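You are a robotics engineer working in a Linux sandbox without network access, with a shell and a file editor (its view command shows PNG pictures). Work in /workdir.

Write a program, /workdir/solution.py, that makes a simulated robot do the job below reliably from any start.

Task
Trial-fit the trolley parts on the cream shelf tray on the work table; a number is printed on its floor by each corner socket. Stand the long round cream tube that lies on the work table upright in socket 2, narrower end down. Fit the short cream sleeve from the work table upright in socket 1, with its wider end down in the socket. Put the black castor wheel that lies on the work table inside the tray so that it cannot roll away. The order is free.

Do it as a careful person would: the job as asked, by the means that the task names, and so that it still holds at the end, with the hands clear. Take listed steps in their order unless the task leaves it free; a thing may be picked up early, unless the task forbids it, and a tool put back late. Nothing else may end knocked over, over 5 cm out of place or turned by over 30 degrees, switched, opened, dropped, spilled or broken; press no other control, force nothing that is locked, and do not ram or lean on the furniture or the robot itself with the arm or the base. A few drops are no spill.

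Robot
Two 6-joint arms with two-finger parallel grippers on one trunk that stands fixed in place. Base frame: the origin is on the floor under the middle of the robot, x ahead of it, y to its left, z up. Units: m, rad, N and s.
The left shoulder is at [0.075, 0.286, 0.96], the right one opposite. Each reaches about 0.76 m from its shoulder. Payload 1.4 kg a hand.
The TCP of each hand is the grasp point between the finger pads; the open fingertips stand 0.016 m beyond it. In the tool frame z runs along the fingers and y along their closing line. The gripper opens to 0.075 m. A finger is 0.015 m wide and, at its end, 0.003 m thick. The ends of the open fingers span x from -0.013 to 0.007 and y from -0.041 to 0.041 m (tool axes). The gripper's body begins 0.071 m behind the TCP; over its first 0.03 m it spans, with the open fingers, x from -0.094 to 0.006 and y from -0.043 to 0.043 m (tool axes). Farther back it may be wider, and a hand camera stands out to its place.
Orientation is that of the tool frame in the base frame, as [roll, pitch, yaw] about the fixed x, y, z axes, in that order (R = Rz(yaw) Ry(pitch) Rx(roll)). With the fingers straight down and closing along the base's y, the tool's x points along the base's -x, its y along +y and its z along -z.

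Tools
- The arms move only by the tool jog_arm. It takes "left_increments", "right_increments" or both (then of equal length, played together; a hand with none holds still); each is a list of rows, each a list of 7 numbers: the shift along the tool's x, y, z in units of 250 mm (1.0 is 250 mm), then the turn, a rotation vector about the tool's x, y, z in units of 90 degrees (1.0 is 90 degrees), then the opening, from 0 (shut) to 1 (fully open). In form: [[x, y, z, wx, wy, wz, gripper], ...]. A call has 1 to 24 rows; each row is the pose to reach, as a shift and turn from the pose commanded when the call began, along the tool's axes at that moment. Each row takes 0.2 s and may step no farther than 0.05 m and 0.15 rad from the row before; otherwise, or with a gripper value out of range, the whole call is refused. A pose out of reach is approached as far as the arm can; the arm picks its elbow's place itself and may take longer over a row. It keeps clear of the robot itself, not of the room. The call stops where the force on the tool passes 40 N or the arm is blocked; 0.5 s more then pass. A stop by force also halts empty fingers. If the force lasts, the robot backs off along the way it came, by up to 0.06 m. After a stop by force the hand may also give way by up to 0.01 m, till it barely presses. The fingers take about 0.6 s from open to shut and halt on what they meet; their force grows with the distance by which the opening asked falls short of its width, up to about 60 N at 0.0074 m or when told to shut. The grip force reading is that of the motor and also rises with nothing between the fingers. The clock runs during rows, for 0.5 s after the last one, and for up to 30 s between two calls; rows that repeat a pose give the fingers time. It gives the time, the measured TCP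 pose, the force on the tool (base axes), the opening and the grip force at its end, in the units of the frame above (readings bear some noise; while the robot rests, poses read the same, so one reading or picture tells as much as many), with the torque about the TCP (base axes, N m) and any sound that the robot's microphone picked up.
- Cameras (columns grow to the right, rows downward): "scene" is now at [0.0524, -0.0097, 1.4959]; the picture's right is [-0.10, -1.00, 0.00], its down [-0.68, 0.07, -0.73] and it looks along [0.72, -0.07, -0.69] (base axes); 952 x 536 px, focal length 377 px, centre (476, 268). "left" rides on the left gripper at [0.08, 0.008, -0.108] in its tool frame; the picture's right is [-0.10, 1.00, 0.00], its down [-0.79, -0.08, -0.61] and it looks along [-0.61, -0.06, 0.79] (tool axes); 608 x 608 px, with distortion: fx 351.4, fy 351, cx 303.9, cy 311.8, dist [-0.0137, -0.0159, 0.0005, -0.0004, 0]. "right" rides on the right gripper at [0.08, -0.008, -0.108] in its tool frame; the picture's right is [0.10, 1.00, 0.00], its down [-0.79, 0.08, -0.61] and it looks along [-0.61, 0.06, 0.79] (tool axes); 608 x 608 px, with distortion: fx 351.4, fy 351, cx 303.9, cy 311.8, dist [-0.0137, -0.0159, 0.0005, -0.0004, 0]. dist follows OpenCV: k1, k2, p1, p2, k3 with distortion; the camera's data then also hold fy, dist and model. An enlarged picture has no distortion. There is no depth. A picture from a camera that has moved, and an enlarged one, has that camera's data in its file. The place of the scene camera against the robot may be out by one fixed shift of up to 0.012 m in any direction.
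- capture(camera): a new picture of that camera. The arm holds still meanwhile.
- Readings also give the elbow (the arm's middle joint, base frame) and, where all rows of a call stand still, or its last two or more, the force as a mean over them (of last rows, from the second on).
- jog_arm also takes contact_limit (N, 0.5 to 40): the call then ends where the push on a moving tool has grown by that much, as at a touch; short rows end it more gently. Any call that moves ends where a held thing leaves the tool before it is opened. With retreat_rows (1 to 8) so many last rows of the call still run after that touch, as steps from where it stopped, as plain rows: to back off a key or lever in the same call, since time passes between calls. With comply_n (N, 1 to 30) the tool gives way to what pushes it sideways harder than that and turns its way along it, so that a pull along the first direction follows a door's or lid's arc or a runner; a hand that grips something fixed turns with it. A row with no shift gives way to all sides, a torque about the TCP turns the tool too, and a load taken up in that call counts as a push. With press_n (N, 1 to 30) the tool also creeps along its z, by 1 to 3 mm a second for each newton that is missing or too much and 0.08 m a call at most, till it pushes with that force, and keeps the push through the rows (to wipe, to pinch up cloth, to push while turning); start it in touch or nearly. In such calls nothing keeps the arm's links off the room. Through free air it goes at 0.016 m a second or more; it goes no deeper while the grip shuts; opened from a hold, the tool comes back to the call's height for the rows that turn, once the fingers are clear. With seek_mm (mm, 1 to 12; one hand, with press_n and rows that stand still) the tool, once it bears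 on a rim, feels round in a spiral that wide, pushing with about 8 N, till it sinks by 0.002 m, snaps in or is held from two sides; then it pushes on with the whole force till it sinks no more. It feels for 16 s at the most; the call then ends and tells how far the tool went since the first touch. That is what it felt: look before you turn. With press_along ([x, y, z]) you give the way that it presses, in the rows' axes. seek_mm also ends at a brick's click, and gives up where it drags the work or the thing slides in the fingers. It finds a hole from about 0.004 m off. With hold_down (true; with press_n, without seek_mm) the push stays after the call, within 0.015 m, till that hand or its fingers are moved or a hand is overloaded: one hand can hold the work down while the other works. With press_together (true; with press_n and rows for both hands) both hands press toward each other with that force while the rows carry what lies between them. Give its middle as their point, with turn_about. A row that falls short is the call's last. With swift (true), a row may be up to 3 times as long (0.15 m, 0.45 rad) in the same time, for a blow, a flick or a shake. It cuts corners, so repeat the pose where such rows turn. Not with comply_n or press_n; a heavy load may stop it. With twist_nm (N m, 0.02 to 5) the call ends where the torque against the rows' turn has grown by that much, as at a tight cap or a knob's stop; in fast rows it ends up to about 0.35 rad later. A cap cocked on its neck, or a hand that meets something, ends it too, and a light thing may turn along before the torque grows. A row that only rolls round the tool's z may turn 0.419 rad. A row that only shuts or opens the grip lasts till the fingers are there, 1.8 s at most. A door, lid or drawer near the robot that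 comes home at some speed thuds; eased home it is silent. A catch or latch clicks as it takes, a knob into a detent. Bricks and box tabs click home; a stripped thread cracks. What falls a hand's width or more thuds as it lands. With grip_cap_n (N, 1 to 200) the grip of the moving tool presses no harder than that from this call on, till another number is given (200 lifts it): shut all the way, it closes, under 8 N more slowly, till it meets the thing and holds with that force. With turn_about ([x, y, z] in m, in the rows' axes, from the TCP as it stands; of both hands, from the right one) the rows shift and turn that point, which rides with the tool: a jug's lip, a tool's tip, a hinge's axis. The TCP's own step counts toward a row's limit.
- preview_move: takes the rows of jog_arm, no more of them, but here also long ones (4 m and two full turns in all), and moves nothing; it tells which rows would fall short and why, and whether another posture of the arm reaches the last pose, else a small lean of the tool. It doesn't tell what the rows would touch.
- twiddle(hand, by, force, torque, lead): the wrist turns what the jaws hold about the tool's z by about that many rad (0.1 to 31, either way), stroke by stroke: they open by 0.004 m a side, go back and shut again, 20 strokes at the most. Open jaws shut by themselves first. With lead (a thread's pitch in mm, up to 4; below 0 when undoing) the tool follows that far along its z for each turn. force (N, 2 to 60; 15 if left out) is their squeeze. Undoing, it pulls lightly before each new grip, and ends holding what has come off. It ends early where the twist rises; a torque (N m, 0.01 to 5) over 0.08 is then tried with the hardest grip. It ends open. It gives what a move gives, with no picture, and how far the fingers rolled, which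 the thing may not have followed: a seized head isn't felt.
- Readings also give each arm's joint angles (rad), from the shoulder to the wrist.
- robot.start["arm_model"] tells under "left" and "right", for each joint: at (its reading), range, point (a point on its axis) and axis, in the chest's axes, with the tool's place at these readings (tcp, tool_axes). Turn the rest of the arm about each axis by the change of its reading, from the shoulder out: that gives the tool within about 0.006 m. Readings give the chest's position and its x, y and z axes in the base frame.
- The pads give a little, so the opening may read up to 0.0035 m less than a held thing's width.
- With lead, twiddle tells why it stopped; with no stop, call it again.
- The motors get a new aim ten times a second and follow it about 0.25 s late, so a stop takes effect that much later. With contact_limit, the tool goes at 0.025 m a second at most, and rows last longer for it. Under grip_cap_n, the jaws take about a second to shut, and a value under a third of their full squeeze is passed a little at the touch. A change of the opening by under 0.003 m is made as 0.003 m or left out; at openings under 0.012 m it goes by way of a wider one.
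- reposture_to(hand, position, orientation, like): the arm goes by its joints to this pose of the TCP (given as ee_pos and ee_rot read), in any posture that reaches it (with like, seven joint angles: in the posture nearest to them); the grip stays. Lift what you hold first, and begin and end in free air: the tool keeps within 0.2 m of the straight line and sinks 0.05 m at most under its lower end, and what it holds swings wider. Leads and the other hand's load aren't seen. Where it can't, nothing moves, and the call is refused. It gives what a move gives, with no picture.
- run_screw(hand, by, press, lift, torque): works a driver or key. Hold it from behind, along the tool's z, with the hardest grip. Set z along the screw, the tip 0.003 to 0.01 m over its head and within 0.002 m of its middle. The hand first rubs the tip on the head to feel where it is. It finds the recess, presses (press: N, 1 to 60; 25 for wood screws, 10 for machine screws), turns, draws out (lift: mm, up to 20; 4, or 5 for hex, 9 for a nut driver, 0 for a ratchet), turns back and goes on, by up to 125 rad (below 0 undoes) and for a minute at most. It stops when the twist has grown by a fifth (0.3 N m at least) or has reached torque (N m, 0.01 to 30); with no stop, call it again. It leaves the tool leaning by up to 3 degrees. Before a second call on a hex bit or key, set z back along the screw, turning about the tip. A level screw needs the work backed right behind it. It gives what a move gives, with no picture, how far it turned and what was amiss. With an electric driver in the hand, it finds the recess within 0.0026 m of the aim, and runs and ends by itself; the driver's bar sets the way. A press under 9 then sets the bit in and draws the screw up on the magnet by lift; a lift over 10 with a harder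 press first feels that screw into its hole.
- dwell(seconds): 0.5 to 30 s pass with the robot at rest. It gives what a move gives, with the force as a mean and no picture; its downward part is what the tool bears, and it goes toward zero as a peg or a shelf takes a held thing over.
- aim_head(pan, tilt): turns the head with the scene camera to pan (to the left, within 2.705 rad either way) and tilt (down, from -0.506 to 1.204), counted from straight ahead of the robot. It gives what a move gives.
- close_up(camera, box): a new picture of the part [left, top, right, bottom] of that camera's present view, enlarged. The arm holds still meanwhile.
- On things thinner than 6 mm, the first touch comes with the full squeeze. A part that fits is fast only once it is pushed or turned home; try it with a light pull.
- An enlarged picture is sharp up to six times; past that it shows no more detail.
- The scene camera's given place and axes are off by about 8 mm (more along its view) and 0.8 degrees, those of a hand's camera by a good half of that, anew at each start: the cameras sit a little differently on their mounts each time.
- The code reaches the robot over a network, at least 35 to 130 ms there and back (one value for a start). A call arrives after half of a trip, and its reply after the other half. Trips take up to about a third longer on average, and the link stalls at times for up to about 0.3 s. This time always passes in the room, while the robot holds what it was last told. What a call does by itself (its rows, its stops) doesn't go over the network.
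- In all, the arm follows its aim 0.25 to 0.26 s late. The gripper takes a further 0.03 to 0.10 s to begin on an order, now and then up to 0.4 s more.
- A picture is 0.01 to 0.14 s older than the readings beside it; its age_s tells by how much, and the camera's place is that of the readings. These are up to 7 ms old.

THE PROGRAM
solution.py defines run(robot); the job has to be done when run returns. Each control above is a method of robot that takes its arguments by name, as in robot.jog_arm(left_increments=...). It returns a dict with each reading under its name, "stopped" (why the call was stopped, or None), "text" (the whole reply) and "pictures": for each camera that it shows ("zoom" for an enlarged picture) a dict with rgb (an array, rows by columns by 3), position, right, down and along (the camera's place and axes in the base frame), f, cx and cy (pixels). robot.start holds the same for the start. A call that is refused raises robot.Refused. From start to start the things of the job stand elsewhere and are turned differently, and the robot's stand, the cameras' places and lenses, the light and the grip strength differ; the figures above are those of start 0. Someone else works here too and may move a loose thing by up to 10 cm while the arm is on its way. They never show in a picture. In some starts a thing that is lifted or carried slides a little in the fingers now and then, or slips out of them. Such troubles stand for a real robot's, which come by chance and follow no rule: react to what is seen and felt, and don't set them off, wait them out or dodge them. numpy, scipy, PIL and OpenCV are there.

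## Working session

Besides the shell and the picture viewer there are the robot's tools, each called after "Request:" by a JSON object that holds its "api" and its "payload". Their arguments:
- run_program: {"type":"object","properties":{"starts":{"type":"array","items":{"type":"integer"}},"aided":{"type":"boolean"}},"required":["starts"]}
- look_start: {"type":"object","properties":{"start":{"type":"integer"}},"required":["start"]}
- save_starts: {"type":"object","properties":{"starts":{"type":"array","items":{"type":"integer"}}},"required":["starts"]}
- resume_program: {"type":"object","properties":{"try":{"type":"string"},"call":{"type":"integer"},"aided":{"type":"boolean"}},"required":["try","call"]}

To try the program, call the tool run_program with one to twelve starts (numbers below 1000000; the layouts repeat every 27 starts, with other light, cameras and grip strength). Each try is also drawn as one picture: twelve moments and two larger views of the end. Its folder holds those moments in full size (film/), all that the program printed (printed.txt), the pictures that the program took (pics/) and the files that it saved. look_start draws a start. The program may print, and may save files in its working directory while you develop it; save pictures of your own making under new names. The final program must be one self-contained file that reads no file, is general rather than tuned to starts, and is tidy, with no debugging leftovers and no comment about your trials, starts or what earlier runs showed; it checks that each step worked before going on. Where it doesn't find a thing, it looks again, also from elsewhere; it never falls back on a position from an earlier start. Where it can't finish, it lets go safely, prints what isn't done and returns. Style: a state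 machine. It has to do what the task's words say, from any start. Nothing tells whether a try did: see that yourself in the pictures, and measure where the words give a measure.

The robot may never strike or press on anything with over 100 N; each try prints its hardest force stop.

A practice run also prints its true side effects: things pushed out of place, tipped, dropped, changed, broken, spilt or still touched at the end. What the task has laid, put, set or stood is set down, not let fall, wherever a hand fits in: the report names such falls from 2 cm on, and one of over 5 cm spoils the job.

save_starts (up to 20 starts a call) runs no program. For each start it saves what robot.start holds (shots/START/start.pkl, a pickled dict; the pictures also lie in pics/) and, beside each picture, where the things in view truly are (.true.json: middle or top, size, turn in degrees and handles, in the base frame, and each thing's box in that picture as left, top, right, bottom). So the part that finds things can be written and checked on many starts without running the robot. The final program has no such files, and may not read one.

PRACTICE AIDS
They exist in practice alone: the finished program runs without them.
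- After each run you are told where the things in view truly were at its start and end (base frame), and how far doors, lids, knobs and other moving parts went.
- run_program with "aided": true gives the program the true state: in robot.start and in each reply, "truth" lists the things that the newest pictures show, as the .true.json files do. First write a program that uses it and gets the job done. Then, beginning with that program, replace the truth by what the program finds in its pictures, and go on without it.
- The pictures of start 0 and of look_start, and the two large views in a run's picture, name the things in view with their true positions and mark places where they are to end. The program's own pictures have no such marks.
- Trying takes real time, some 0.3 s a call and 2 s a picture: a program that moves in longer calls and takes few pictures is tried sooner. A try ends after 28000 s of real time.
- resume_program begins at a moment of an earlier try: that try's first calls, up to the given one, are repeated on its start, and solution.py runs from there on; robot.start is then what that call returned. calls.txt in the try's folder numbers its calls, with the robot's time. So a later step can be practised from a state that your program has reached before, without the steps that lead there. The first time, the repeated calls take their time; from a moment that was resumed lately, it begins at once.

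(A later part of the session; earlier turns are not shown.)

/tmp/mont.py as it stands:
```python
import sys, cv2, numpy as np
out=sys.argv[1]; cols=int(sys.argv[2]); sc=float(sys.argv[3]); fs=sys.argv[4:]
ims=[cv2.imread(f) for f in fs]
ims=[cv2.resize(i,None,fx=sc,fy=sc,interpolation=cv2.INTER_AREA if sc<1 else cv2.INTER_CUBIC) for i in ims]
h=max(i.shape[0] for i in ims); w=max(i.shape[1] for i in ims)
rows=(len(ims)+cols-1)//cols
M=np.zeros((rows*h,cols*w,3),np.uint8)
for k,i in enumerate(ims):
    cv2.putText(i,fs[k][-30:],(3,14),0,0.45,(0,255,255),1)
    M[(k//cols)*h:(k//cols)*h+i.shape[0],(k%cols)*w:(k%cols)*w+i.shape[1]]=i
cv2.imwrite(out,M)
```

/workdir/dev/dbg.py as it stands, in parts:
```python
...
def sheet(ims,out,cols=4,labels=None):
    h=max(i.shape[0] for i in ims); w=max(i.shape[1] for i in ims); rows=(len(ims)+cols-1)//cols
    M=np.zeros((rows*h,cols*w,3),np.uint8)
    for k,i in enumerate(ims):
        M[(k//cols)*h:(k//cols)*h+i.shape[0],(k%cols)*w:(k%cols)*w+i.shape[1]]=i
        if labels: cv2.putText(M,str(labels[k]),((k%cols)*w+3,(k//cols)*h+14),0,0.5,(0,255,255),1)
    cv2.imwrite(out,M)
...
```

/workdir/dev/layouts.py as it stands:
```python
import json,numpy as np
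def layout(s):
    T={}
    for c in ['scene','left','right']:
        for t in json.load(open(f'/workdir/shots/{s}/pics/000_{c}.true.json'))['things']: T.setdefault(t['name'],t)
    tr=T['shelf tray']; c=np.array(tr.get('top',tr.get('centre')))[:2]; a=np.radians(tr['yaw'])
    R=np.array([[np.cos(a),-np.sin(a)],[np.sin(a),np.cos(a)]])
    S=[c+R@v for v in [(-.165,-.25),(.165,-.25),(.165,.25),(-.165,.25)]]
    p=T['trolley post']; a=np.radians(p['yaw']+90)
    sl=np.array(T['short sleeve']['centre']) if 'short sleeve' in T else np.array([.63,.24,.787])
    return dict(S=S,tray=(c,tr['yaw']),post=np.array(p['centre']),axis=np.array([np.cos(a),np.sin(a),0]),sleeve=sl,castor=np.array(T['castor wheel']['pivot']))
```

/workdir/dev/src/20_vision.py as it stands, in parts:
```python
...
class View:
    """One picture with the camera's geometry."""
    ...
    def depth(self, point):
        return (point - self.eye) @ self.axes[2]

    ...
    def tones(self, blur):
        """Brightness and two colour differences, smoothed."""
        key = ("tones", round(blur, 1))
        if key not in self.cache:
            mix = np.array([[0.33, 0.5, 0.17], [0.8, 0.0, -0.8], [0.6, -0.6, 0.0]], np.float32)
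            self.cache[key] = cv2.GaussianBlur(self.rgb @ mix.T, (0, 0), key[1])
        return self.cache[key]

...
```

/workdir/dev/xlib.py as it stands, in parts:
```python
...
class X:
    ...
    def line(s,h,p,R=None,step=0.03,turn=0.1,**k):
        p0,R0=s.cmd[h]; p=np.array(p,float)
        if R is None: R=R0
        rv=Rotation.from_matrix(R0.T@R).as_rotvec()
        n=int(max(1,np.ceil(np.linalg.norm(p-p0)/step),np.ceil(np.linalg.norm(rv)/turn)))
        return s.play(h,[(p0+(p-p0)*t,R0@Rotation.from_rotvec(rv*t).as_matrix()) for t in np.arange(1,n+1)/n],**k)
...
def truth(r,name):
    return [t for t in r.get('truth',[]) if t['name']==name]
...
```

View /workdir/start0/pics/000_scene.png

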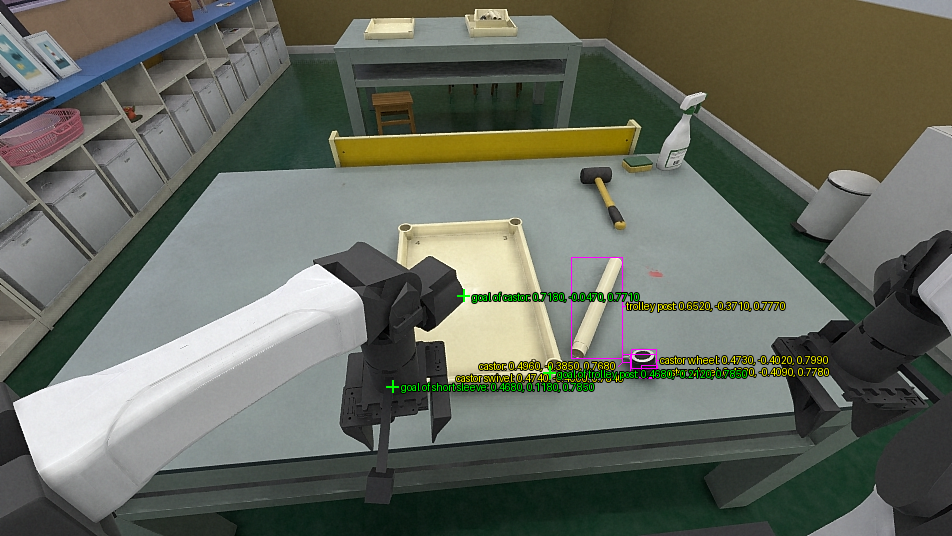

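```bash
cd /workdir; ls runs/007_start30/pics runs/005_start29/pics; cat dev/cal.py; cat dev/x5.py; cat dev/x3.py; python - <<'E'
import sys; sys.path.insert(0,'dev')
from layouts import *
np.set_printoptions(precision=2,suppress=True,linewidth=200)
for s in range(27):
    L=layout(s); print(s,'tray',L['tray'][0],round(L['tray'][1]),'s1',L['S'][0],'s2',L['S'][1],'post',L['post'][:2],round(np.degrees(np.arctan2(L['axis'][1],L['axis'][0]))),'sl',L['sleeve'][:2],'ca',L['castor'][:2])
E
```

```text
runs/005_start29/pics:
000_left.json
000_left.png
000_right.json
000_right.png
000_scene.json
000_scene.png
005_scene.json
005_scene.png
006_scene.json
006_scene.png
009_right.json
009_right.png
013_right.json
013_right.png
018_right.json
018_right.png
022_right.json
022_right.png
024_right.json
024_right.png
028_right.json
028_right.png
033_right.json
033_right.png
037_right.json
037_right.png
042_right.json
042_right.png
043_zoom.json
043_zoom.png
044_scene.json
044_scene.png
045_zoom.json
045_zoom.png
048_scene.json
048_scene.png
051_left.json
051_left.png
055_left.json
055_left.png
059_left.json
059_left.png
062_left.json
062_left.png
064_left.json
064_left.png
068_left.json
068_left.png
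072_left.json
072_left.png
076_left.json
076_left.png
077_zoom.json
077_zoom.png
078_scene.json
078_scene.png
079_zoom.json
079_zoom.png

runs/007_start30/pics:
000_left.json
000_left.png
000_right.json
000_right.png
000_scene.json
000_scene.png
009_scene.json
009_scene.png
010_zoom.json
010_zoom.png
011_zoom.json
011_zoom.png
012_zoom.json
012_zoom.png
013_zoom.json
013_zoom.png
014_zoom.json
014_zoom.png
015_zoom.json
015_zoom.png
016_zoom.json
016_zoom.png
017_zoom.json
017_zoom.png
from dbg import *
import os
def zooms(s): return [V(f) for f in sorted(glob.glob(f'/workdir/runs/007_start{s}/pics/*zoom.png'))]
def tr(s,n): return [t for t in json.load(open(f'/workdir/runs/007_start{s}/truth.json')) if t['name']==n]
def joint(items,make,par,names,iters=8,win=0.0005,sd=(0.01,0.02)):
    """items: list of [views, body]; shape parameters par shared"""
    par=np.array(par,float)
    for it in range(iters):
        H=np.eye(len(par))/0.002**2; g=np.zeros(len(par))
        for item in items:
            views,body=item; body.shape=make(par)
            body=item[1]=fit(views,body,sd[0],sd[1],windows=(win*1.5,win))
            Js=[];Os=[];Ws=[]
            for v in views:
                eye=body.local(v.eye); allp=body.world(make(par).edges(eye)[0])
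                pts,pix,nor,pol,grp=visible_edges(v,body)
                if len(pts)==0: continue
                idx=[np.argmin(np.linalg.norm(allp-p,axis=1)) for p in pts]
                off,con=find_edges(v,pix,nor,pol,max(1.5,win*v.pixels_per_metre(body.origin)))
                sl=np.stack([np.sum((v.project(pts+1e-5*e)-pix)*nor,1) for e in np.eye(3)],1)/1e-5
                Jp=[]
                for k in range(len(par)):
                    p2=par.copy(); p2[k]+=1e-7; q=body.world(make(p2).edges(eye)[0])
                    Jp.append(np.sum(sl*(q[idx]-pts),1)/1e-7 if len(q)==len(allp) else np.zeros(len(pts)))
                Js.append(np.hstack([np.array(Jp).T,sl,np.cross(pts-body.origin,sl)])); Os.append(off); Ws.append(con**2/(con**2+.05**2)/(1+(off/0.6)**2))
            J=np.vstack(Js);o=np.concatenate(Os);w=np.concatenate(Ws); A=J.T@(J*w[:,None]); b=J.T@(w*o); n=len(par)
            D=np.linalg.inv(A[n:,n:]+np.diag([1/sd[0]**2]*3+[1/sd[1]**2]*3))
            H+=A[:n,:n]-A[:n,n:]@D@A[n:,:n]; g+=b[:n]-A[:n,n:]@D@b[n:]
        par+=np.linalg.solve(H,g)
    print(dict(zip(names,np.round(par*1000,2).tolist())))
    return par
if __name__=='__main__':
    Tray.BORE,Tray.MOUTH,Tray.WALL_TOP=0.016,0.017,-0.0003
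    items=[]
    for s in [30,34,36,39,40,43,44,50,51,53]:
        vs=zooms(s)[:4]; t=tr(s,'shelf tray')[0]
        T=Body(Tray(),np.array([*t.get('top',t.get('centre'))[:2],RIM]),Rz(np.radians(t['yaw'])))
        A=[];B=[]
        for i,v in enumerate(vs):
            c=Tray.CORNERS[i]; b=locate(v,[Body(Tray([i],c),T.world(c),T.rotation)],0.04,0.003,0.005); A.append(c); B.append(unit(b.origin-v.eye))
        from scipy.optimize import least_squares
        r=least_squares(lambda x:(unit(T.moved(x[:3],turn_by(x[3:])).world(np.array(A))-vs[0].eye)-B).ravel()*1000,np.zeros(6))
        T=fit(vs,T.moved(r.x[:3],turn_by(r.x[3:])),0.01,0.02); print(s,r.x[:3]*1000,np.degrees(r.x[3:]),np.abs(r.fun).max().round(2),round(T.quality,2))
        items.append([vs,T])
    class T2(Tray):
        def edges(self,eye):
            pieces=[]
            for index in self.sockets:
                place=self.CORNERS[index]-self.about
                own=[ring_edges(self.MOUTH,0,1,48),ring_edges(self.BORE,-self.CHAMFER,1,48),ring_edges(self.LIP,-self.LIPZ,0),*side_edges(self.BOSS,-0.03,-0.001,eye-place)]
                pieces+=[(p+place,*r) for p,*r in own]
            return gather(pieces)
    def mk(p):
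        t=T2(); t.MOUTH,t.BORE,t.CHAMFER,t.LIP,t.LIPZ,t.BOSS=p; return t
    joint(items,mk,[.017,.016,.001,.0208,.0004,.021],['mouth','bore','chamfer','lip','lipz','boss'],5)
    pickle.dump({s:(i[1].origin,i[1].rotation) for s,i in zip([30,34,36,39,40,43,44,50,51,53],items)},open('/tmp/trays.pkl','wb'))
    print(rnd(items[0][1].support))
    sheet([draw(v,[items[k][1]],size=400) for k in (0,3) for v in items[k][0]],'/tmp/m1.png')
import json
def run(robot):
    x=X(robot)
    for h in BASE:
        az=-SIDE[h]*1.8
        x.line(h,x.cmd[h][0]*[1,1,0]+[0,0,1.02])
        x.go(h,BASE[h]+rot('z',az)@[0.24,0,0.06],tool(az,0.1))
    x.call('aim_head',pan=0.0,tilt=1.0)
    r=x.call('capture',camera='scene'); pic=r['pictures']['scene']
    json.dump(r['truth'],open('truth.json','w'))
    t=truth(r,'shelf tray')[0]; c=np.array(t.get('top',t.get('centre'))); Rt=rot('z',np.radians(t['yaw']))
    for v in [(-.165,-.25),(.165,-.25),(.165,.25),(-.165,.25)]:
        P=c+Rt@[*v,0]; P[2]=0.79; x.zoom('scene',P,45,pic)
    t=truth(r,'trolley post')[0]
    for P in [truth(r,'short sleeve')[0]['centre'],t['centre']-0.14*axis_of(t),t['centre']+0.14*axis_of(t),truth(r,'castor wheel')[0]['pivot']]:
        x.zoom('scene',P,45,pic)
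def run(robot):
    x=X(robot)
    x.park('left'); x.park('right')
    x.call('aim_head',pan=0.0,tilt=0.95)
    r=x.call('capture',camera='scene'); S=np.array(truth(r,'shelf tray socket number 1')[0]['top'])
    def show(tag,name):
        r=x.call('capture',camera=h); t=truth(r,name); p,R=x.pose(h)
        if t: print(tag,t[0]['centre'],t[0]['yaw'],t[0]['tilt'],'in tool',np.round(R.T@(t[0]['centre']-p)*1000,1),x.last[h+'_width'],x.last[h+'_gripper_force'],x.last[h+'_contact_force'])
    h='right'; N='trolley post'
    for attempt in range(3):
        t=truth(x.call('capture',camera='scene'),N)[0]
        for up in [0.08,0.04]:
            a=axis_of(t); G=np.array(t['centre'])-0.115*a; R=tool(np.arctan2(a[1],a[0]),np.radians(-24))
            x.grip[h]=1.0
            x.go(h,G+[0,0,up],R); settle(x,h,G+[0,0,up],R,1,verbose=False)
            r=x.call('capture',camera=h); t=truth(r,N)[0]
        x.line(h,x.cmd[h][0]-[0,0,0.037],step=0.01); settle(x,h,G+[0,0,0.002],R,2,verbose=False)
        r=x.play(h,[x.cmd[h]],grip=0.0)
        show('shut',N)
        x.line(h,x.cmd[h][0]+[0,0,0.04],step=0.015); x.call('dwell',seconds=3); show('lifted',N)
        x.line(h,x.cmd[h][0]+[0,0,0.06],step=0.015); show('lifted',N)
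        if x.last[h+'_width']<0.01: continue
        R=tool(0.5,np.radians(66)); P=np.array([S[0],S[1],0.805+0.055]); back=-np.array([np.cos(.5),np.sin(.5),0])
        x.go(h,P+[0,0,0.05]+0.06*back,R); settle(x,h,P+[0,0,0.05]+0.06*back,R,1,verbose=False); show('upright',N)
        if x.last[h+'_width']>0.01: break
    for up,b in [(0.03,0.05),(0.02,0.02),(0.012,0)]:
        Q=P+[0,0,up]+b*back
        x.line(h,x.cmd[h][0]+Q-x.pose(h)[0],step=0.01); settle(x,h,Q,R,2,verbose=False); show('upright',N)
    x.call('close_up',camera=h,box=[154,0,454,300])
    pic=x.call('capture',camera='scene')['pictures']['scene']; x.zoom('scene',S+[0,0,0.03],45,pic)
    x.line(h,x.cmd[h][0]+[0,0,0.06]); x.go(h,np.array([0.4,-0.5,0.92]),tool(-0.5,1.15))
    h='left'; N='short sleeve'
    for attempt in range(3):
        t=truth(x.call('capture',camera='scene'),N)[0]
        for up in [0.08,0.04]:
            G=np.array(t['centre'])+[0,0,0.008]; d=G-BASE[h]; R=tool(np.arctan2(d[1],d[0]),np.radians(45))
            x.grip[h]=1.0
            x.go(h,G-up*R[:,2]+[0,0,0.01],R); settle(x,h,G-up*R[:,2]+[0,0,0.01],R,1,verbose=False)
            r=x.call('capture',camera=h); t=truth(r,N)[0]
        x.line(h,x.cmd[h][0]+G-x.pose(h)[0],step=0.01); settle(x,h,G,R,2,verbose=False); show('around',N)
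        r=x.play(h,[x.cmd[h]],grip=0.0)
        show('shut',N)
        x.line(h,x.cmd[h][0]+[0,0,0.1],step=0.015); show('lifted',N)
        if x.last[h+'_width']<0.01: continue
        d=S-BASE[h]; az=np.arctan2(d[1],d[0]); R=tool(az,np.radians(45)); P=np.array([S[0],S[1],0.805+0.035]); back=-np.array([np.cos(az),np.sin(az),0])
        x.go(h,P+[0,0,0.05]+0.03*back,R); settle(x,h,P+[0,0,0.05]+0.03*back,R,1,verbose=False); show('upright',N)
        if x.last[h+'_width']>0.01: break
    for up,b in [(0.03,0.0),(0.015,0)]:
        Q=P+[0,0,up]+b*back
        x.line(h,x.cmd[h][0]+Q-x.pose(h)[0],step=0.01); settle(x,h,Q,R,2,verbose=False); show('upright',N)
    x.call('close_up',camera=h,box=[154,50,454,350])
    pic=x.call('capture',camera='scene')['pictures']['scene']; x.zoom('scene',S+[0,0,0.03],45,pic)
0 tray [ 0.72 -0.05] -90 s1 [0.47 0.12] s2 [ 0.47 -0.21] post [ 0.65 -0.37] -34 sl [0.63 0.24] ca [ 0.47 -0.41]
1 tray [0.64 0.08] -85 s1 [0.37 0.23] s2 [ 0.4 -0.1] post [ 0.55 -0.27] -34 sl [0.34 0.42] ca [ 0.37 -0.3 ]
2 tray [0.68 0.06] -6 s1 [ 0.49 -0.17] s2 [ 0.82 -0.21] post [ 0.45 -0.37] -34 sl [0.43 0.28] ca [ 0.27 -0.41]
3 tray [ 0.75 -0.01] -92 s1 [0.5  0.16] s2 [ 0.49 -0.17] post [ 0.5  -0.42] -34 sl [0.31 0.2 ] ca [ 0.32 -0.46]
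4 tray [0.72 0.12] -68 s1 [0.43 0.18] s2 [ 0.55 -0.12] post [ 0.55 -0.32] -34 sl [0.34 0.27] ca [ 0.37 -0.35]
5 tray [0.65 0.11] -97 s1 [0.42 0.31] s2 [ 0.38 -0.02] post [ 0.6  -0.32] -34 sl [0.52 0.38] ca [ 0.42 -0.35]
6 tray [0.76 0.09] -87 s1 [0.51 0.24] s2 [ 0.52 -0.09] post [ 0.65 -0.32] -34 sl [0.67 0.4 ] ca [ 0.47 -0.35]
7 tray [0.55 0.01] 91 s1 [ 0.81 -0.16] s2 [0.8  0.17] post [ 0.45 -0.47] -34 sl [0.45 0.26] ca [ 0.27 -0.51]
8 tray [0.68 0.09] -5 s1 [ 0.49 -0.14] s2 [ 0.82 -0.17] post [ 0.45 -0.37] -34 sl [0.4  0.24] ca [ 0.27 -0.41]
9 tray [0.66 0.05] -174 s1 [0.8  0.32] s2 [0.47 0.28] post [ 0.45 -0.37] -34 sl [0.36 0.19] ca [ 0.27 -0.41]
10 tray [ 0.58 -0.03] 175 s1 [0.77 0.21] s2 [0.44 0.24] post [ 0.45 -0.47] -34 sl [0.39 0.33] ca [ 0.27 -0.51]
11 tray [0.73 0.05] -116 s1 [0.58 0.3 ] s2 [0.43 0.01] post [ 0.55 -0.37] -34 sl [0.4  0.41] ca [ 0.37 -0.41]
12 tray [0.64 0.17] -9 s1 [ 0.43 -0.05] s2 [ 0.76 -0.1 ] post [ 0.45 -0.27] -34 sl [0.26 0.38] ca [ 0.27 -0.3 ]
13 tray [0.56 0.03] 91 s1 [ 0.81 -0.13] s2 [0.8 0.2] post [ 0.4  -0.32] -34 sl [0.46 0.34] ca [ 0.22 -0.35]
14 tray [0.77 0.11] -95 s1 [0.53 0.3 ] s2 [ 0.5  -0.03] post [ 0.6  -0.27] -34 sl [0.61 0.43] ca [ 0.42 -0.3 ]
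15 tray [0.68 0.11] -101 s1 [0.46 0.32] s2 [ 0.4 -0. ] post [ 0.6  -0.27] -34 sl [0.48 0.4 ] ca [ 0.42 -0.3 ]
16 tray [0.54 0.19] 81 s1 [ 0.76 -0.02] s2 [0.81 0.31] post [ 0.45 -0.17] -34 sl [0.52 0.47] ca [ 0.27 -0.2 ]
17 tray [ 0.57 -0.09] 175 s1 [0.76 0.15] s2 [0.43 0.18] post [ 0.45 -0.57] -34 sl [0.31 0.17] ca [ 0.27 -0.6 ]
18 tray [0.53 0.03] 82 s1 [ 0.76 -0.17] s2 [0.8  0.16] post [ 0.45 -0.37] -34 sl [0.46 0.31] ca [ 0.27 -0.41]
19 tray [0.53 0.04] 88 s1 [ 0.78 -0.13] s2 [0.79 0.2 ] post [ 0.4  -0.32] -34 sl [0.47 0.31] ca [ 0.22 -0.35]
20 tray [0.65 0.05] -82 s1 [0.38 0.18] s2 [ 0.43 -0.15] post [ 0.6  -0.32] -34 sl [0.44 0.37] ca [ 0.42 -0.35]
21 tray [ 0.59 -0.07] 180 s1 [0.75 0.18] s2 [0.42 0.18] post [ 0.45 -0.47] -34 sl [0.3  0.24] ca [ 0.27 -0.51]
22 tray [0.68 0.03] -89 s1 [0.43 0.19] s2 [ 0.43 -0.14] post [ 0.6  -0.32] -34 sl [0.59 0.29] ca [ 0.42 -0.35]
23 tray [0.65 0.07] -78 s1 [0.37 0.18] s2 [ 0.44 -0.15] post [ 0.65 -0.32] -34 sl [0.63 0.24] ca [ 0.47 -0.35]
24 tray [0.51 0.36] 125 s1 [0.81 0.37] s2 [0.62 0.64] post [ 0.65 -0.01] 11 sl [0.16 0.52] ca [ 0.55 -0.17]
25 tray [0.67 0.07] -96 s1 [0.43 0.26] s2 [ 0.4  -0.06] post [ 0.6  -0.32] -34 sl [0.65 0.35] ca [ 0.42 -0.35]
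26 tray [0.52 0.1 ] 78 s1 [ 0.73 -0.12] s2 [0.8  0.21] post [ 0.45 -0.27] -34 sl [0.24 0.4 ] ca [ 0.27 -0.3 ]
```

```bash
cd /workdir/runs; python /tmp/mont.py /tmp/m1.png 3 0.8 005_start29/pics/{018_right,037_right,043_zoom,059_left,072_left,077_zoom}.png; python /tmp/mont.py /tmp/m2.png 2 0.85 007_start{30,34,36,43,51,53}/pics/009_scene.png 2>&1 | tail -1; ls 007_start*/pics/*scene.png
```

```text
007_start30/pics/000_scene.png
007_start30/pics/009_scene.png
007_start34/pics/000_scene.png
007_start34/pics/008_scene.png
007_start36/pics/000_scene.png
007_start36/pics/008_scene.png
007_start39/pics/000_scene.png
007_start39/pics/008_scene.png
007_start40/pics/000_scene.png
007_start40/pics/008_scene.png
007_start43/pics/000_scene.png
007_start43/pics/008_scene.png
007_start44/pics/000_scene.png
007_start44/pics/009_scene.png
007_start50/pics/000_scene.png
007_start50/pics/008_scene.png
007_start51/pics/000_scene.png
007_start51/pics/008_scene.png
007_start53/pics/000_scene.png
007_start53/pics/007_scene.png
```

View /tmp/m1.png

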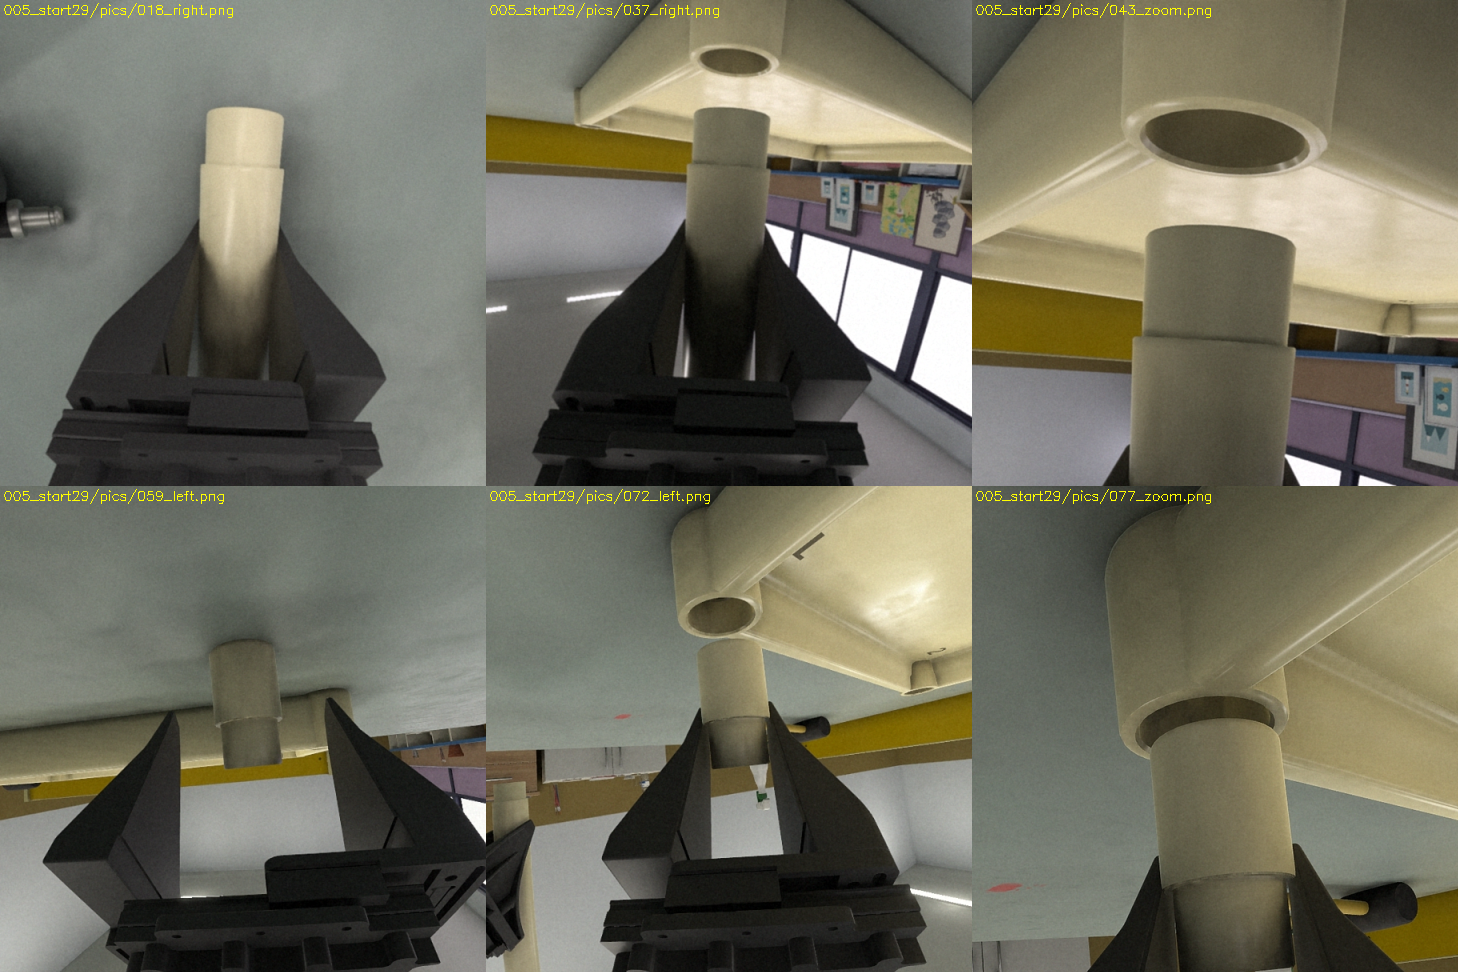

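```bash
cd /workdir/runs; python /tmp/mont.py /tmp/m2.png 2 0.8 007_start30/pics/009_scene.png 007_start{34,36,43,51}/pics/008_scene.png 007_start53/pics/007_scene.png; for s in 30 34 36 43 51 53; do cat 007_start$s/pics/00[789]_scene.json | tr -d '\n ' | cut -c1-330; echo; done; python -c "
import json
for t in json.load(open('007_start30/truth.json')): print(t)" | cut -c1-330
```

```text
{"position":[0.0357,-0.0001,1.4739],"right":[-0.0011,-1.0,0.0],"down":[-0.8417,0.0009,-0.5399],"along":[0.5399,-0.0006,-0.8417],"f":319.5,"cx":476.0,"cy":268.0,"age_s":0.037}

{"position":[0.0357,-0.0001,1.4738],"right":[-0.0011,-1.0,0.0],"down":[-0.842,0.001,-0.5395],"along":[0.5395,-0.0006,-0.842],"f":438.6,"cx":476.0,"cy":268.0,"age_s":0.02}

{"position":[0.0357,-0.0001,1.4737],"right":[-0.0003,-1.0,0.0],"down":[-0.8424,0.0002,-0.5388],"along":[0.5388,-0.0001,-0.8424],"f":338.4,"cx":476.0,"cy":268.0,"age_s":0.026}

{"position":[0.0358,-0.0001,1.4739],"right":[-0.0017,-1.0,0.0],"down":[-0.8413,0.0014,-0.5405],"along":[0.5405,-0.0009,-0.8413],"f":370.7,"cx":476.0,"cy":268.0,"age_s":0.021}

{"position":[0.0358,0.0001,1.4739],"right":[0.001,-1.0,0.0],"down":[-0.8416,-0.0008,-0.5401],"along":[0.5401,0.0005,-0.8416],"f":357.9,"cx":476.0,"cy":268.0,"age_s":0.095}

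{"position":[0.0359,-0.0001,1.4739],"right":[-0.0007,-1.0,0.0],"down":[-0.8412,0.0006,-0.5407],"along":[0.5407,-0.0004,-0.8412],"f":408.9,"cx":476.0,"cy":268.0,"age_s":0.034}

{'name': 'trolley post', 'centre': [0.502, -0.421, 0.777], 'size': [0.035, 0.035, 0.34], 'yaw': -124.0, 'tilt': 90, 'foot_top_z': [0.757, 0.797]}
{'name': 'shelf tray socket number 2', 'top': [0.491, -0.171, 0.785], 'size': [0.034, 0.034], 'yaw': -92.0}
{'name': 'castor', 'centre': [0.346, -0.435, 0.768], 'size': [0.018, 0.018, 0.02], 'yaw': 140.0, 'tilt': 117, 'foot_top_z': [0.753, 0.783]}
{'name': 'shelf tray', 'top': [0.746, -0.014, 0.771], 'size': [0.29, 0.456], 'yaw': -92.0}
{'name': 'short sleeve', 'centre': [0.31, 0.202, 0.787], 'size': [0.031, 0.031, 0.054], 'yaw': 149.0, 'tilt': 0, 'foot_top_z': [0.76, 0.814]}
{'name': 'shelf tray socket number 1', 'top': [0.502, 0.159, 0.785], 'size': [0.034, 0.034], 'yaw': -92.0}
{'name': 'castor wheel', 'centre': [0.323, -0.452, 0.799], 'moves': 'turns', 'axis': [0.42, 0.27, 0.87], 'pivot': [0.318, -0.455, 0.789], 'now': 57.9, 'shut_open': [0.0, 360.0]}
{'name': 'castor wheel', 'centre': [0.312, -0.459, 0.778], 'moves': 'turns', 'axis': [0.42, 0.27, 0.87], 'pivot': [0.318, -0.455, 0.789], 'now': 58.6, 'shut_open': [0.0, 360.0]}
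{'name': 'castor swivel', 'centre': [0.324, -0.45, 0.784], 'moves': 'turns', 'axis': [0.44, 0.77, -0.46], 'pivot': [0.342, -0.442, 0.773], 'now': -8.3, 'shut_open': [0.0, 360.0]}
```

View /tmp/m2.png

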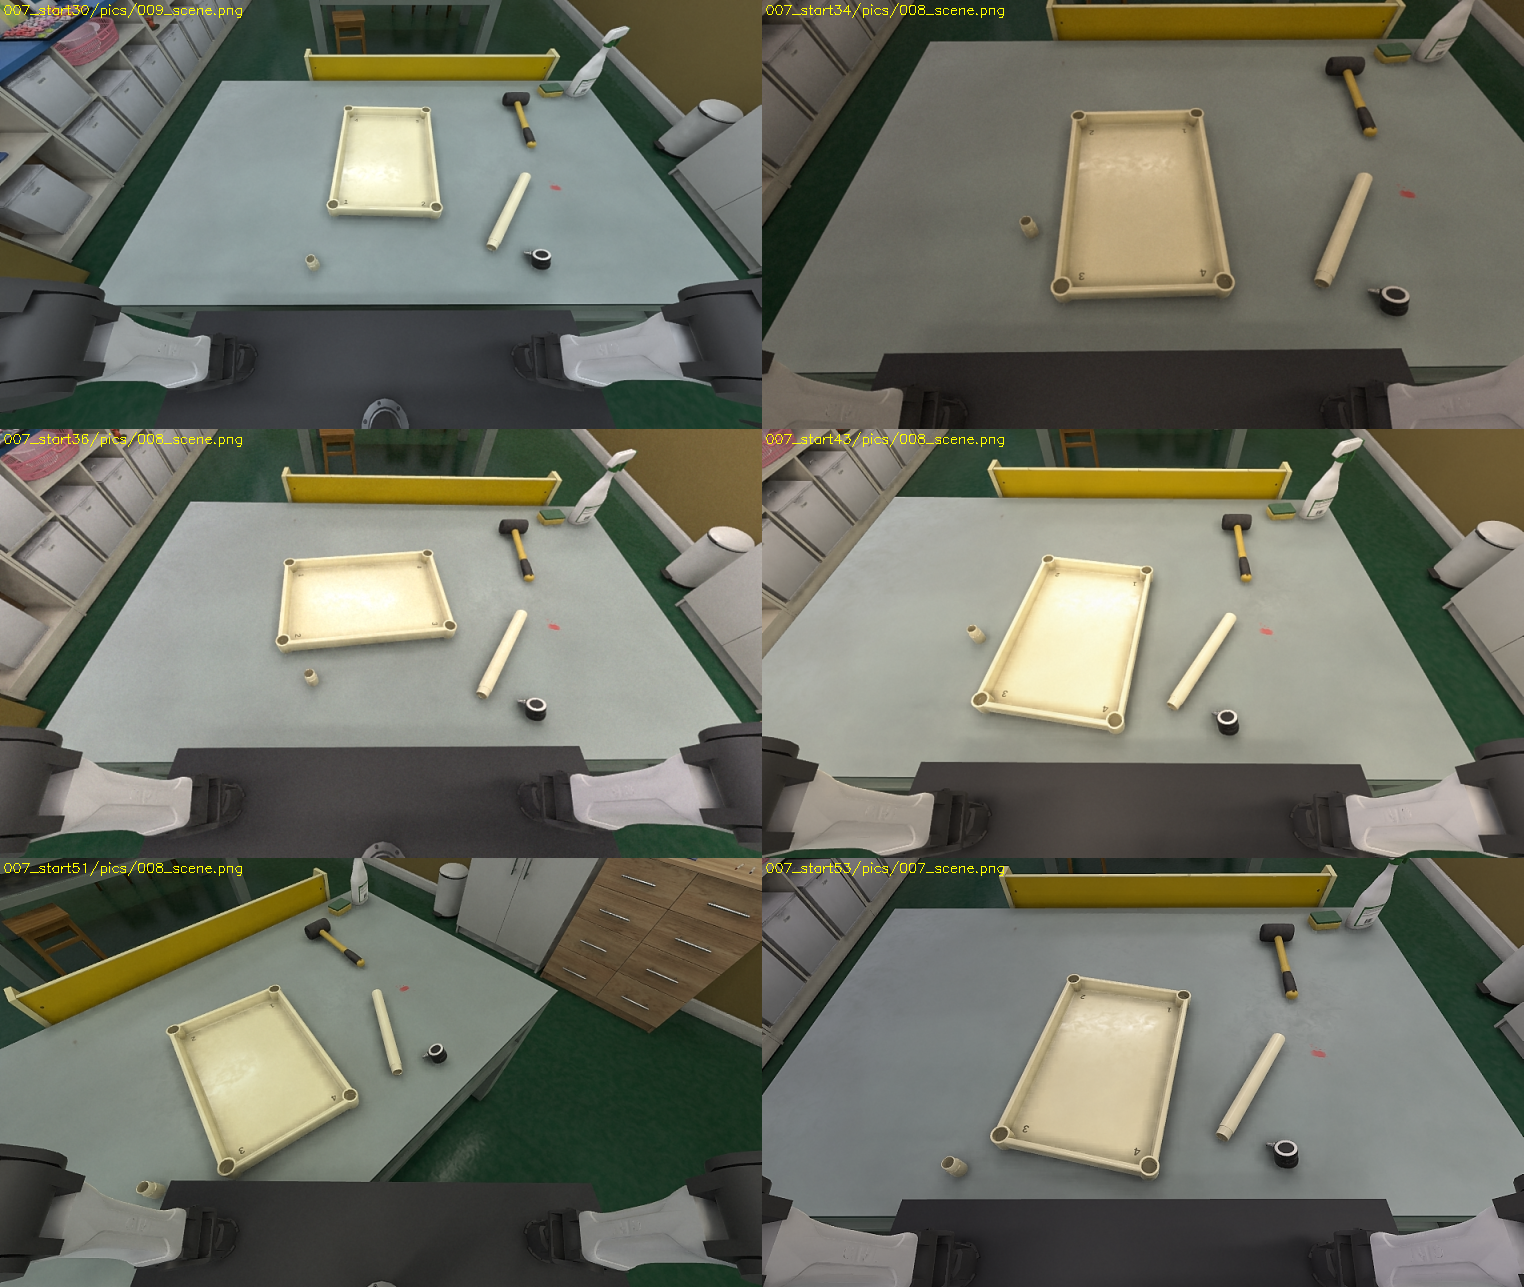

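```bash
cd /workdir/dev; cat > t2.py <<'E'
from dbg import *
ims=[]
for s in (0,3,7,11):
    st=pickle.load(open(f'/workdir/shots/{s}/start.pkl','rb'))
    for h in ('left',):
        im=np.ascontiguousarray(st['pictures'][h]['rgb'][200:608,:,::-1])
        im=(255*(im/255.)**0.55).astype(np.uint8)
        for x in range(0,608,50): cv2.line(im,(x,0),(x,8),(0,0,255),1); cv2.putText(im,str(x),(x,20),0,0.35,(0,0,255))
        for y in range(0,408,50): cv2.line(im,(0,y),(8,y),(0,0,255),1); cv2.putText(im,str(y+200),(10,y+4),0,0.35,(0,0,255))
        ims.append(im)
sheet(ims,'/tmp/m1.png',2)
print({k:v for k,v in st['pictures']['left'].items() if k!='rgb'})
E
python t2.py; cd ../runs; python /tmp/mont.py /tmp/m2.png 3 0.52 007_start34/pics/01[3456]_zoom.png 007_start30/pics/01[67]_zoom.png
```

```text
{'position': array([0.1785, 0.096 , 1.1051]), 'right': array([0.1005, 0.9949, 0.0075]), 'down': array([ 0.7896, -0.0844,  0.6078]), 'along': array([ 0.6053, -0.0552, -0.7941]), 'f': 351.4, 'cx': 303.9, 'cy': 311.8, 'fy': 351.0, 'dist': array([-0.0137, -0.0159,  0.0005, -0.0004,  0.    ]), 'model': 'radial', 'age_s': 0.054}
```

View /tmp/m1.png

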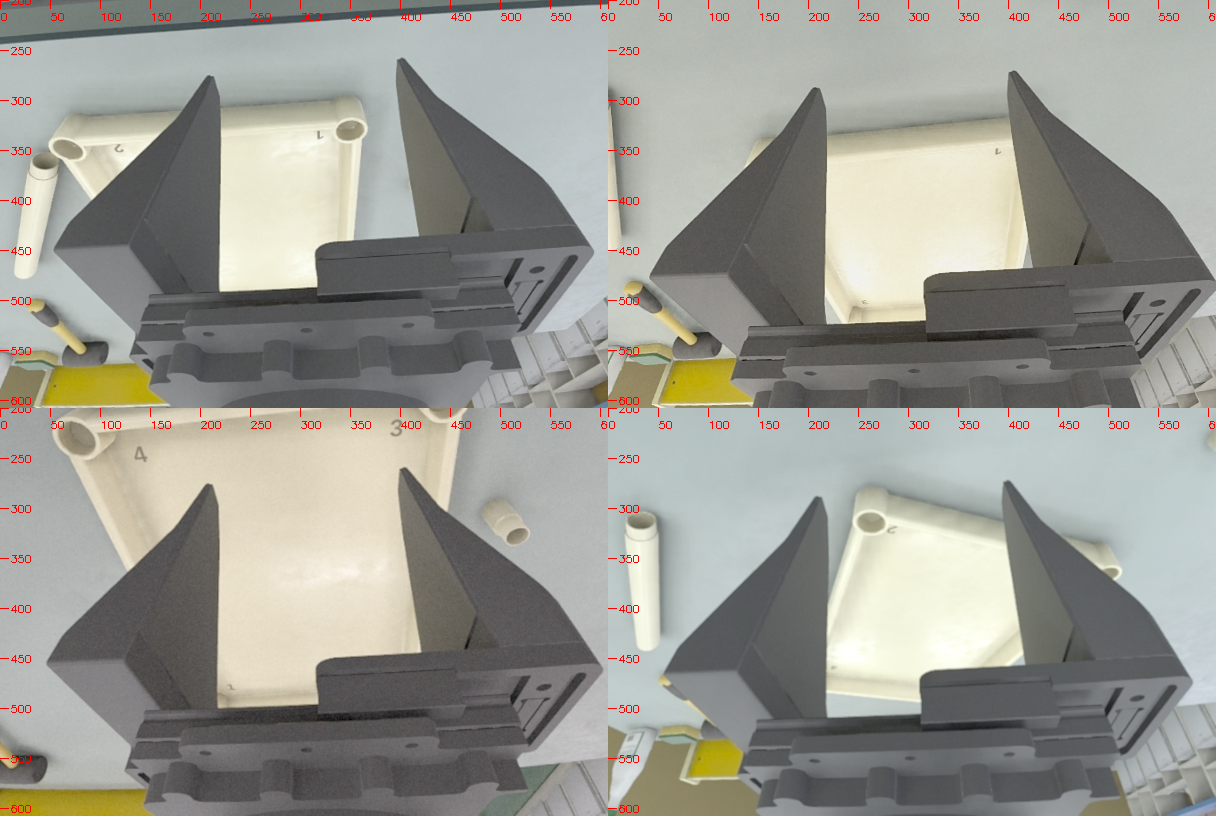

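View /tmp/m2.png

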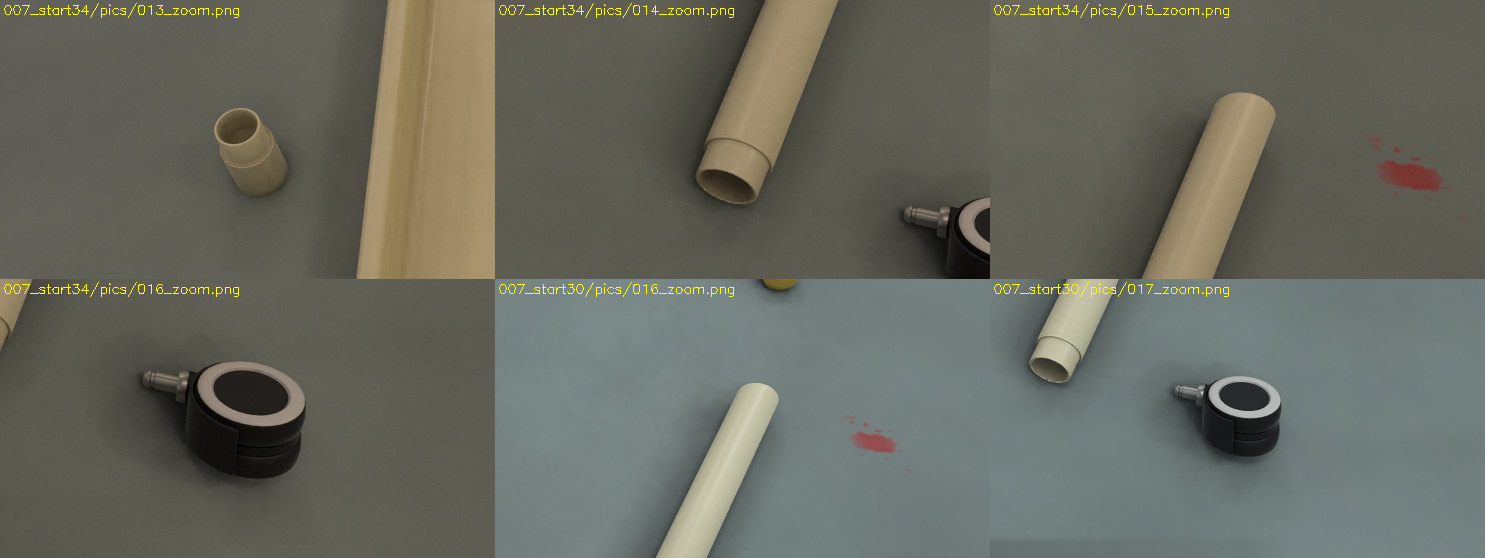

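```bash
cd /workdir/dev; cat > t2.py <<'E'
from dbg import *
import matplotlib
E
python t2.py 2>&1 | tail -1; cat > t2.py <<'E'
from dbg import *
res=[]; cont=[]
for s in range(30):
    st=pickle.load(open(f'/workdir/shots/{s}/start.pkl','rb'))
    for h in ('left','right'):
        v=View(st['pictures'][h]); p=np.array(st[h+'_ee_pos']); R=Rotation.from_euler('xyz',st[h+'_ee_rot']).as_matrix()
        v.eye=R.T@(v.eye-p); v.axes=v.axes@R
        g=v.tones(0.7)[...,0]; fin=np.median(g[380:400,150:180]); bg=np.median(g[240:262,170:440])
        if np.quantile(g[225:250,170:440],0.02)<2.2*fin: continue
        m=(g<(fin+bg)/2).astype(np.uint8); m[:225]=0
        n,l=cv2.connectedComponents(m); m=(l==l[390,165])|(l==l[390,470])
        tips=[]
        for lo,hi in ((150,300),(300,470)):
            ys,xs=np.nonzero(m[:,lo:hi]); y=ys.min(); tips.append([xs[ys<=y+1].mean()+lo,y-0.5])
        r=v.ray(np.array(tips)); P=v.eye+r*((0.016-v.eye[2])/r[:,2:])
        if abs(P[0,0]-P[1,0])>0.004 or abs(P[1,1]-P[0,1]-0.078)>0.008: continue
        res.append([h=='left',*P[0,:2],*P[1,:2],*v.eye,v.focal[0]])
        v.eye=v.eye+ (v.ray(np.mean(tips,0))*v.depth(P.mean(0)))*(1-0.078/(P[1,1]-P[0,1]))
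        P=v.eye+r*((0.016-v.eye[2])/r[:,2:]); v.eye[:2]-=P.mean(0)[:2]-[0.002,0]
        c=max(cv2.findContours(m.astype(np.uint8),cv2.RETR_EXTERNAL,cv2.CHAIN_APPROX_NONE)[0],key=len)[:,0].astype(float)
        cont.append((h,v,c))
res=np.array(res)*1000
for k in (0,1000): print(len(res[res[:,0]==k]),res[res[:,0]==k].mean(0).round(1),res[res[:,0]==k].std(0).round(1))
print('sep',(res[:,4]-res[:,2]).mean(),(res[:,4]-res[:,2]).std())
im=np.full((700,1400,3),255,np.uint8)
for z in range(-90,30,10):
    cv2.line(im,(0,150-z*5),(1400,150-z*5),(220,220,220)); cv2.putText(im,str(z),(0,150-z*5),0,0.4,(0,0,0))
for x in range(-70,40,10):
    cv2.line(im,(400+x*5,0),(400+x*5,700),(220,220,220)); cv2.putText(im,str(x),(400+x*5,20),0,0.4,(0,0,0))
for y in range(0,120,10):
    cv2.line(im,(750+y*5,0),(750+y*5,700),(220,220,220)); cv2.putText(im,str(y),(750+y*5,20),0,0.4,(0,0,0))
for h,v,c in cont:
    r=v.ray(c)
    for sg in (-1,1):
        col=[(255,0,0),(0,0,255),(0,160,0),(0,0,0)][(h=='left')*2+(sg>0)]
        t=(sg*0.0375-v.eye[1])/r[:,1]; P=(v.eye+r*t[:,None])[(t>0)&(t<0.25)]*1000
        for q in P[::3]:
            if -70<q[0]<40 and -100<q[2]<25: cv2.circle(im,(int(400+q[0]*5),int(150-q[2]*5)),0,col)
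        t=(0.004-v.eye[0])/r[:,0]; P=(v.eye+r*t[:,None])[(t>0)&(t<0.25)]*1000
        for q in P[::3]:
            if 0<q[1]*sg<120 and -100<q[2]<25: cv2.circle(im,(int(750+q[1]*sg*5),int(150-q[2]*5)),0,col)
cv2.imwrite('/tmp/m1.png',im)
E
python t2.py
```

```text
ModuleNotFoundError: No module named 'matplotlib'
10 [     0.       6.1    -38.6      6.7     41.      79.9     -7.9   -107.9 351400. ] [0.  1.6 2.9 2.  4.7 0.4 0.2 0.1 0. ]
14 [  1000.       5.8    -39.1      5.8     39.7     79.8      8.    -107.7 351400. ] [0.  3.8 3.  4.  3.8 0.7 0.6 0.5 0. ]
sep 79.17786487664114 3.519736665917389
```

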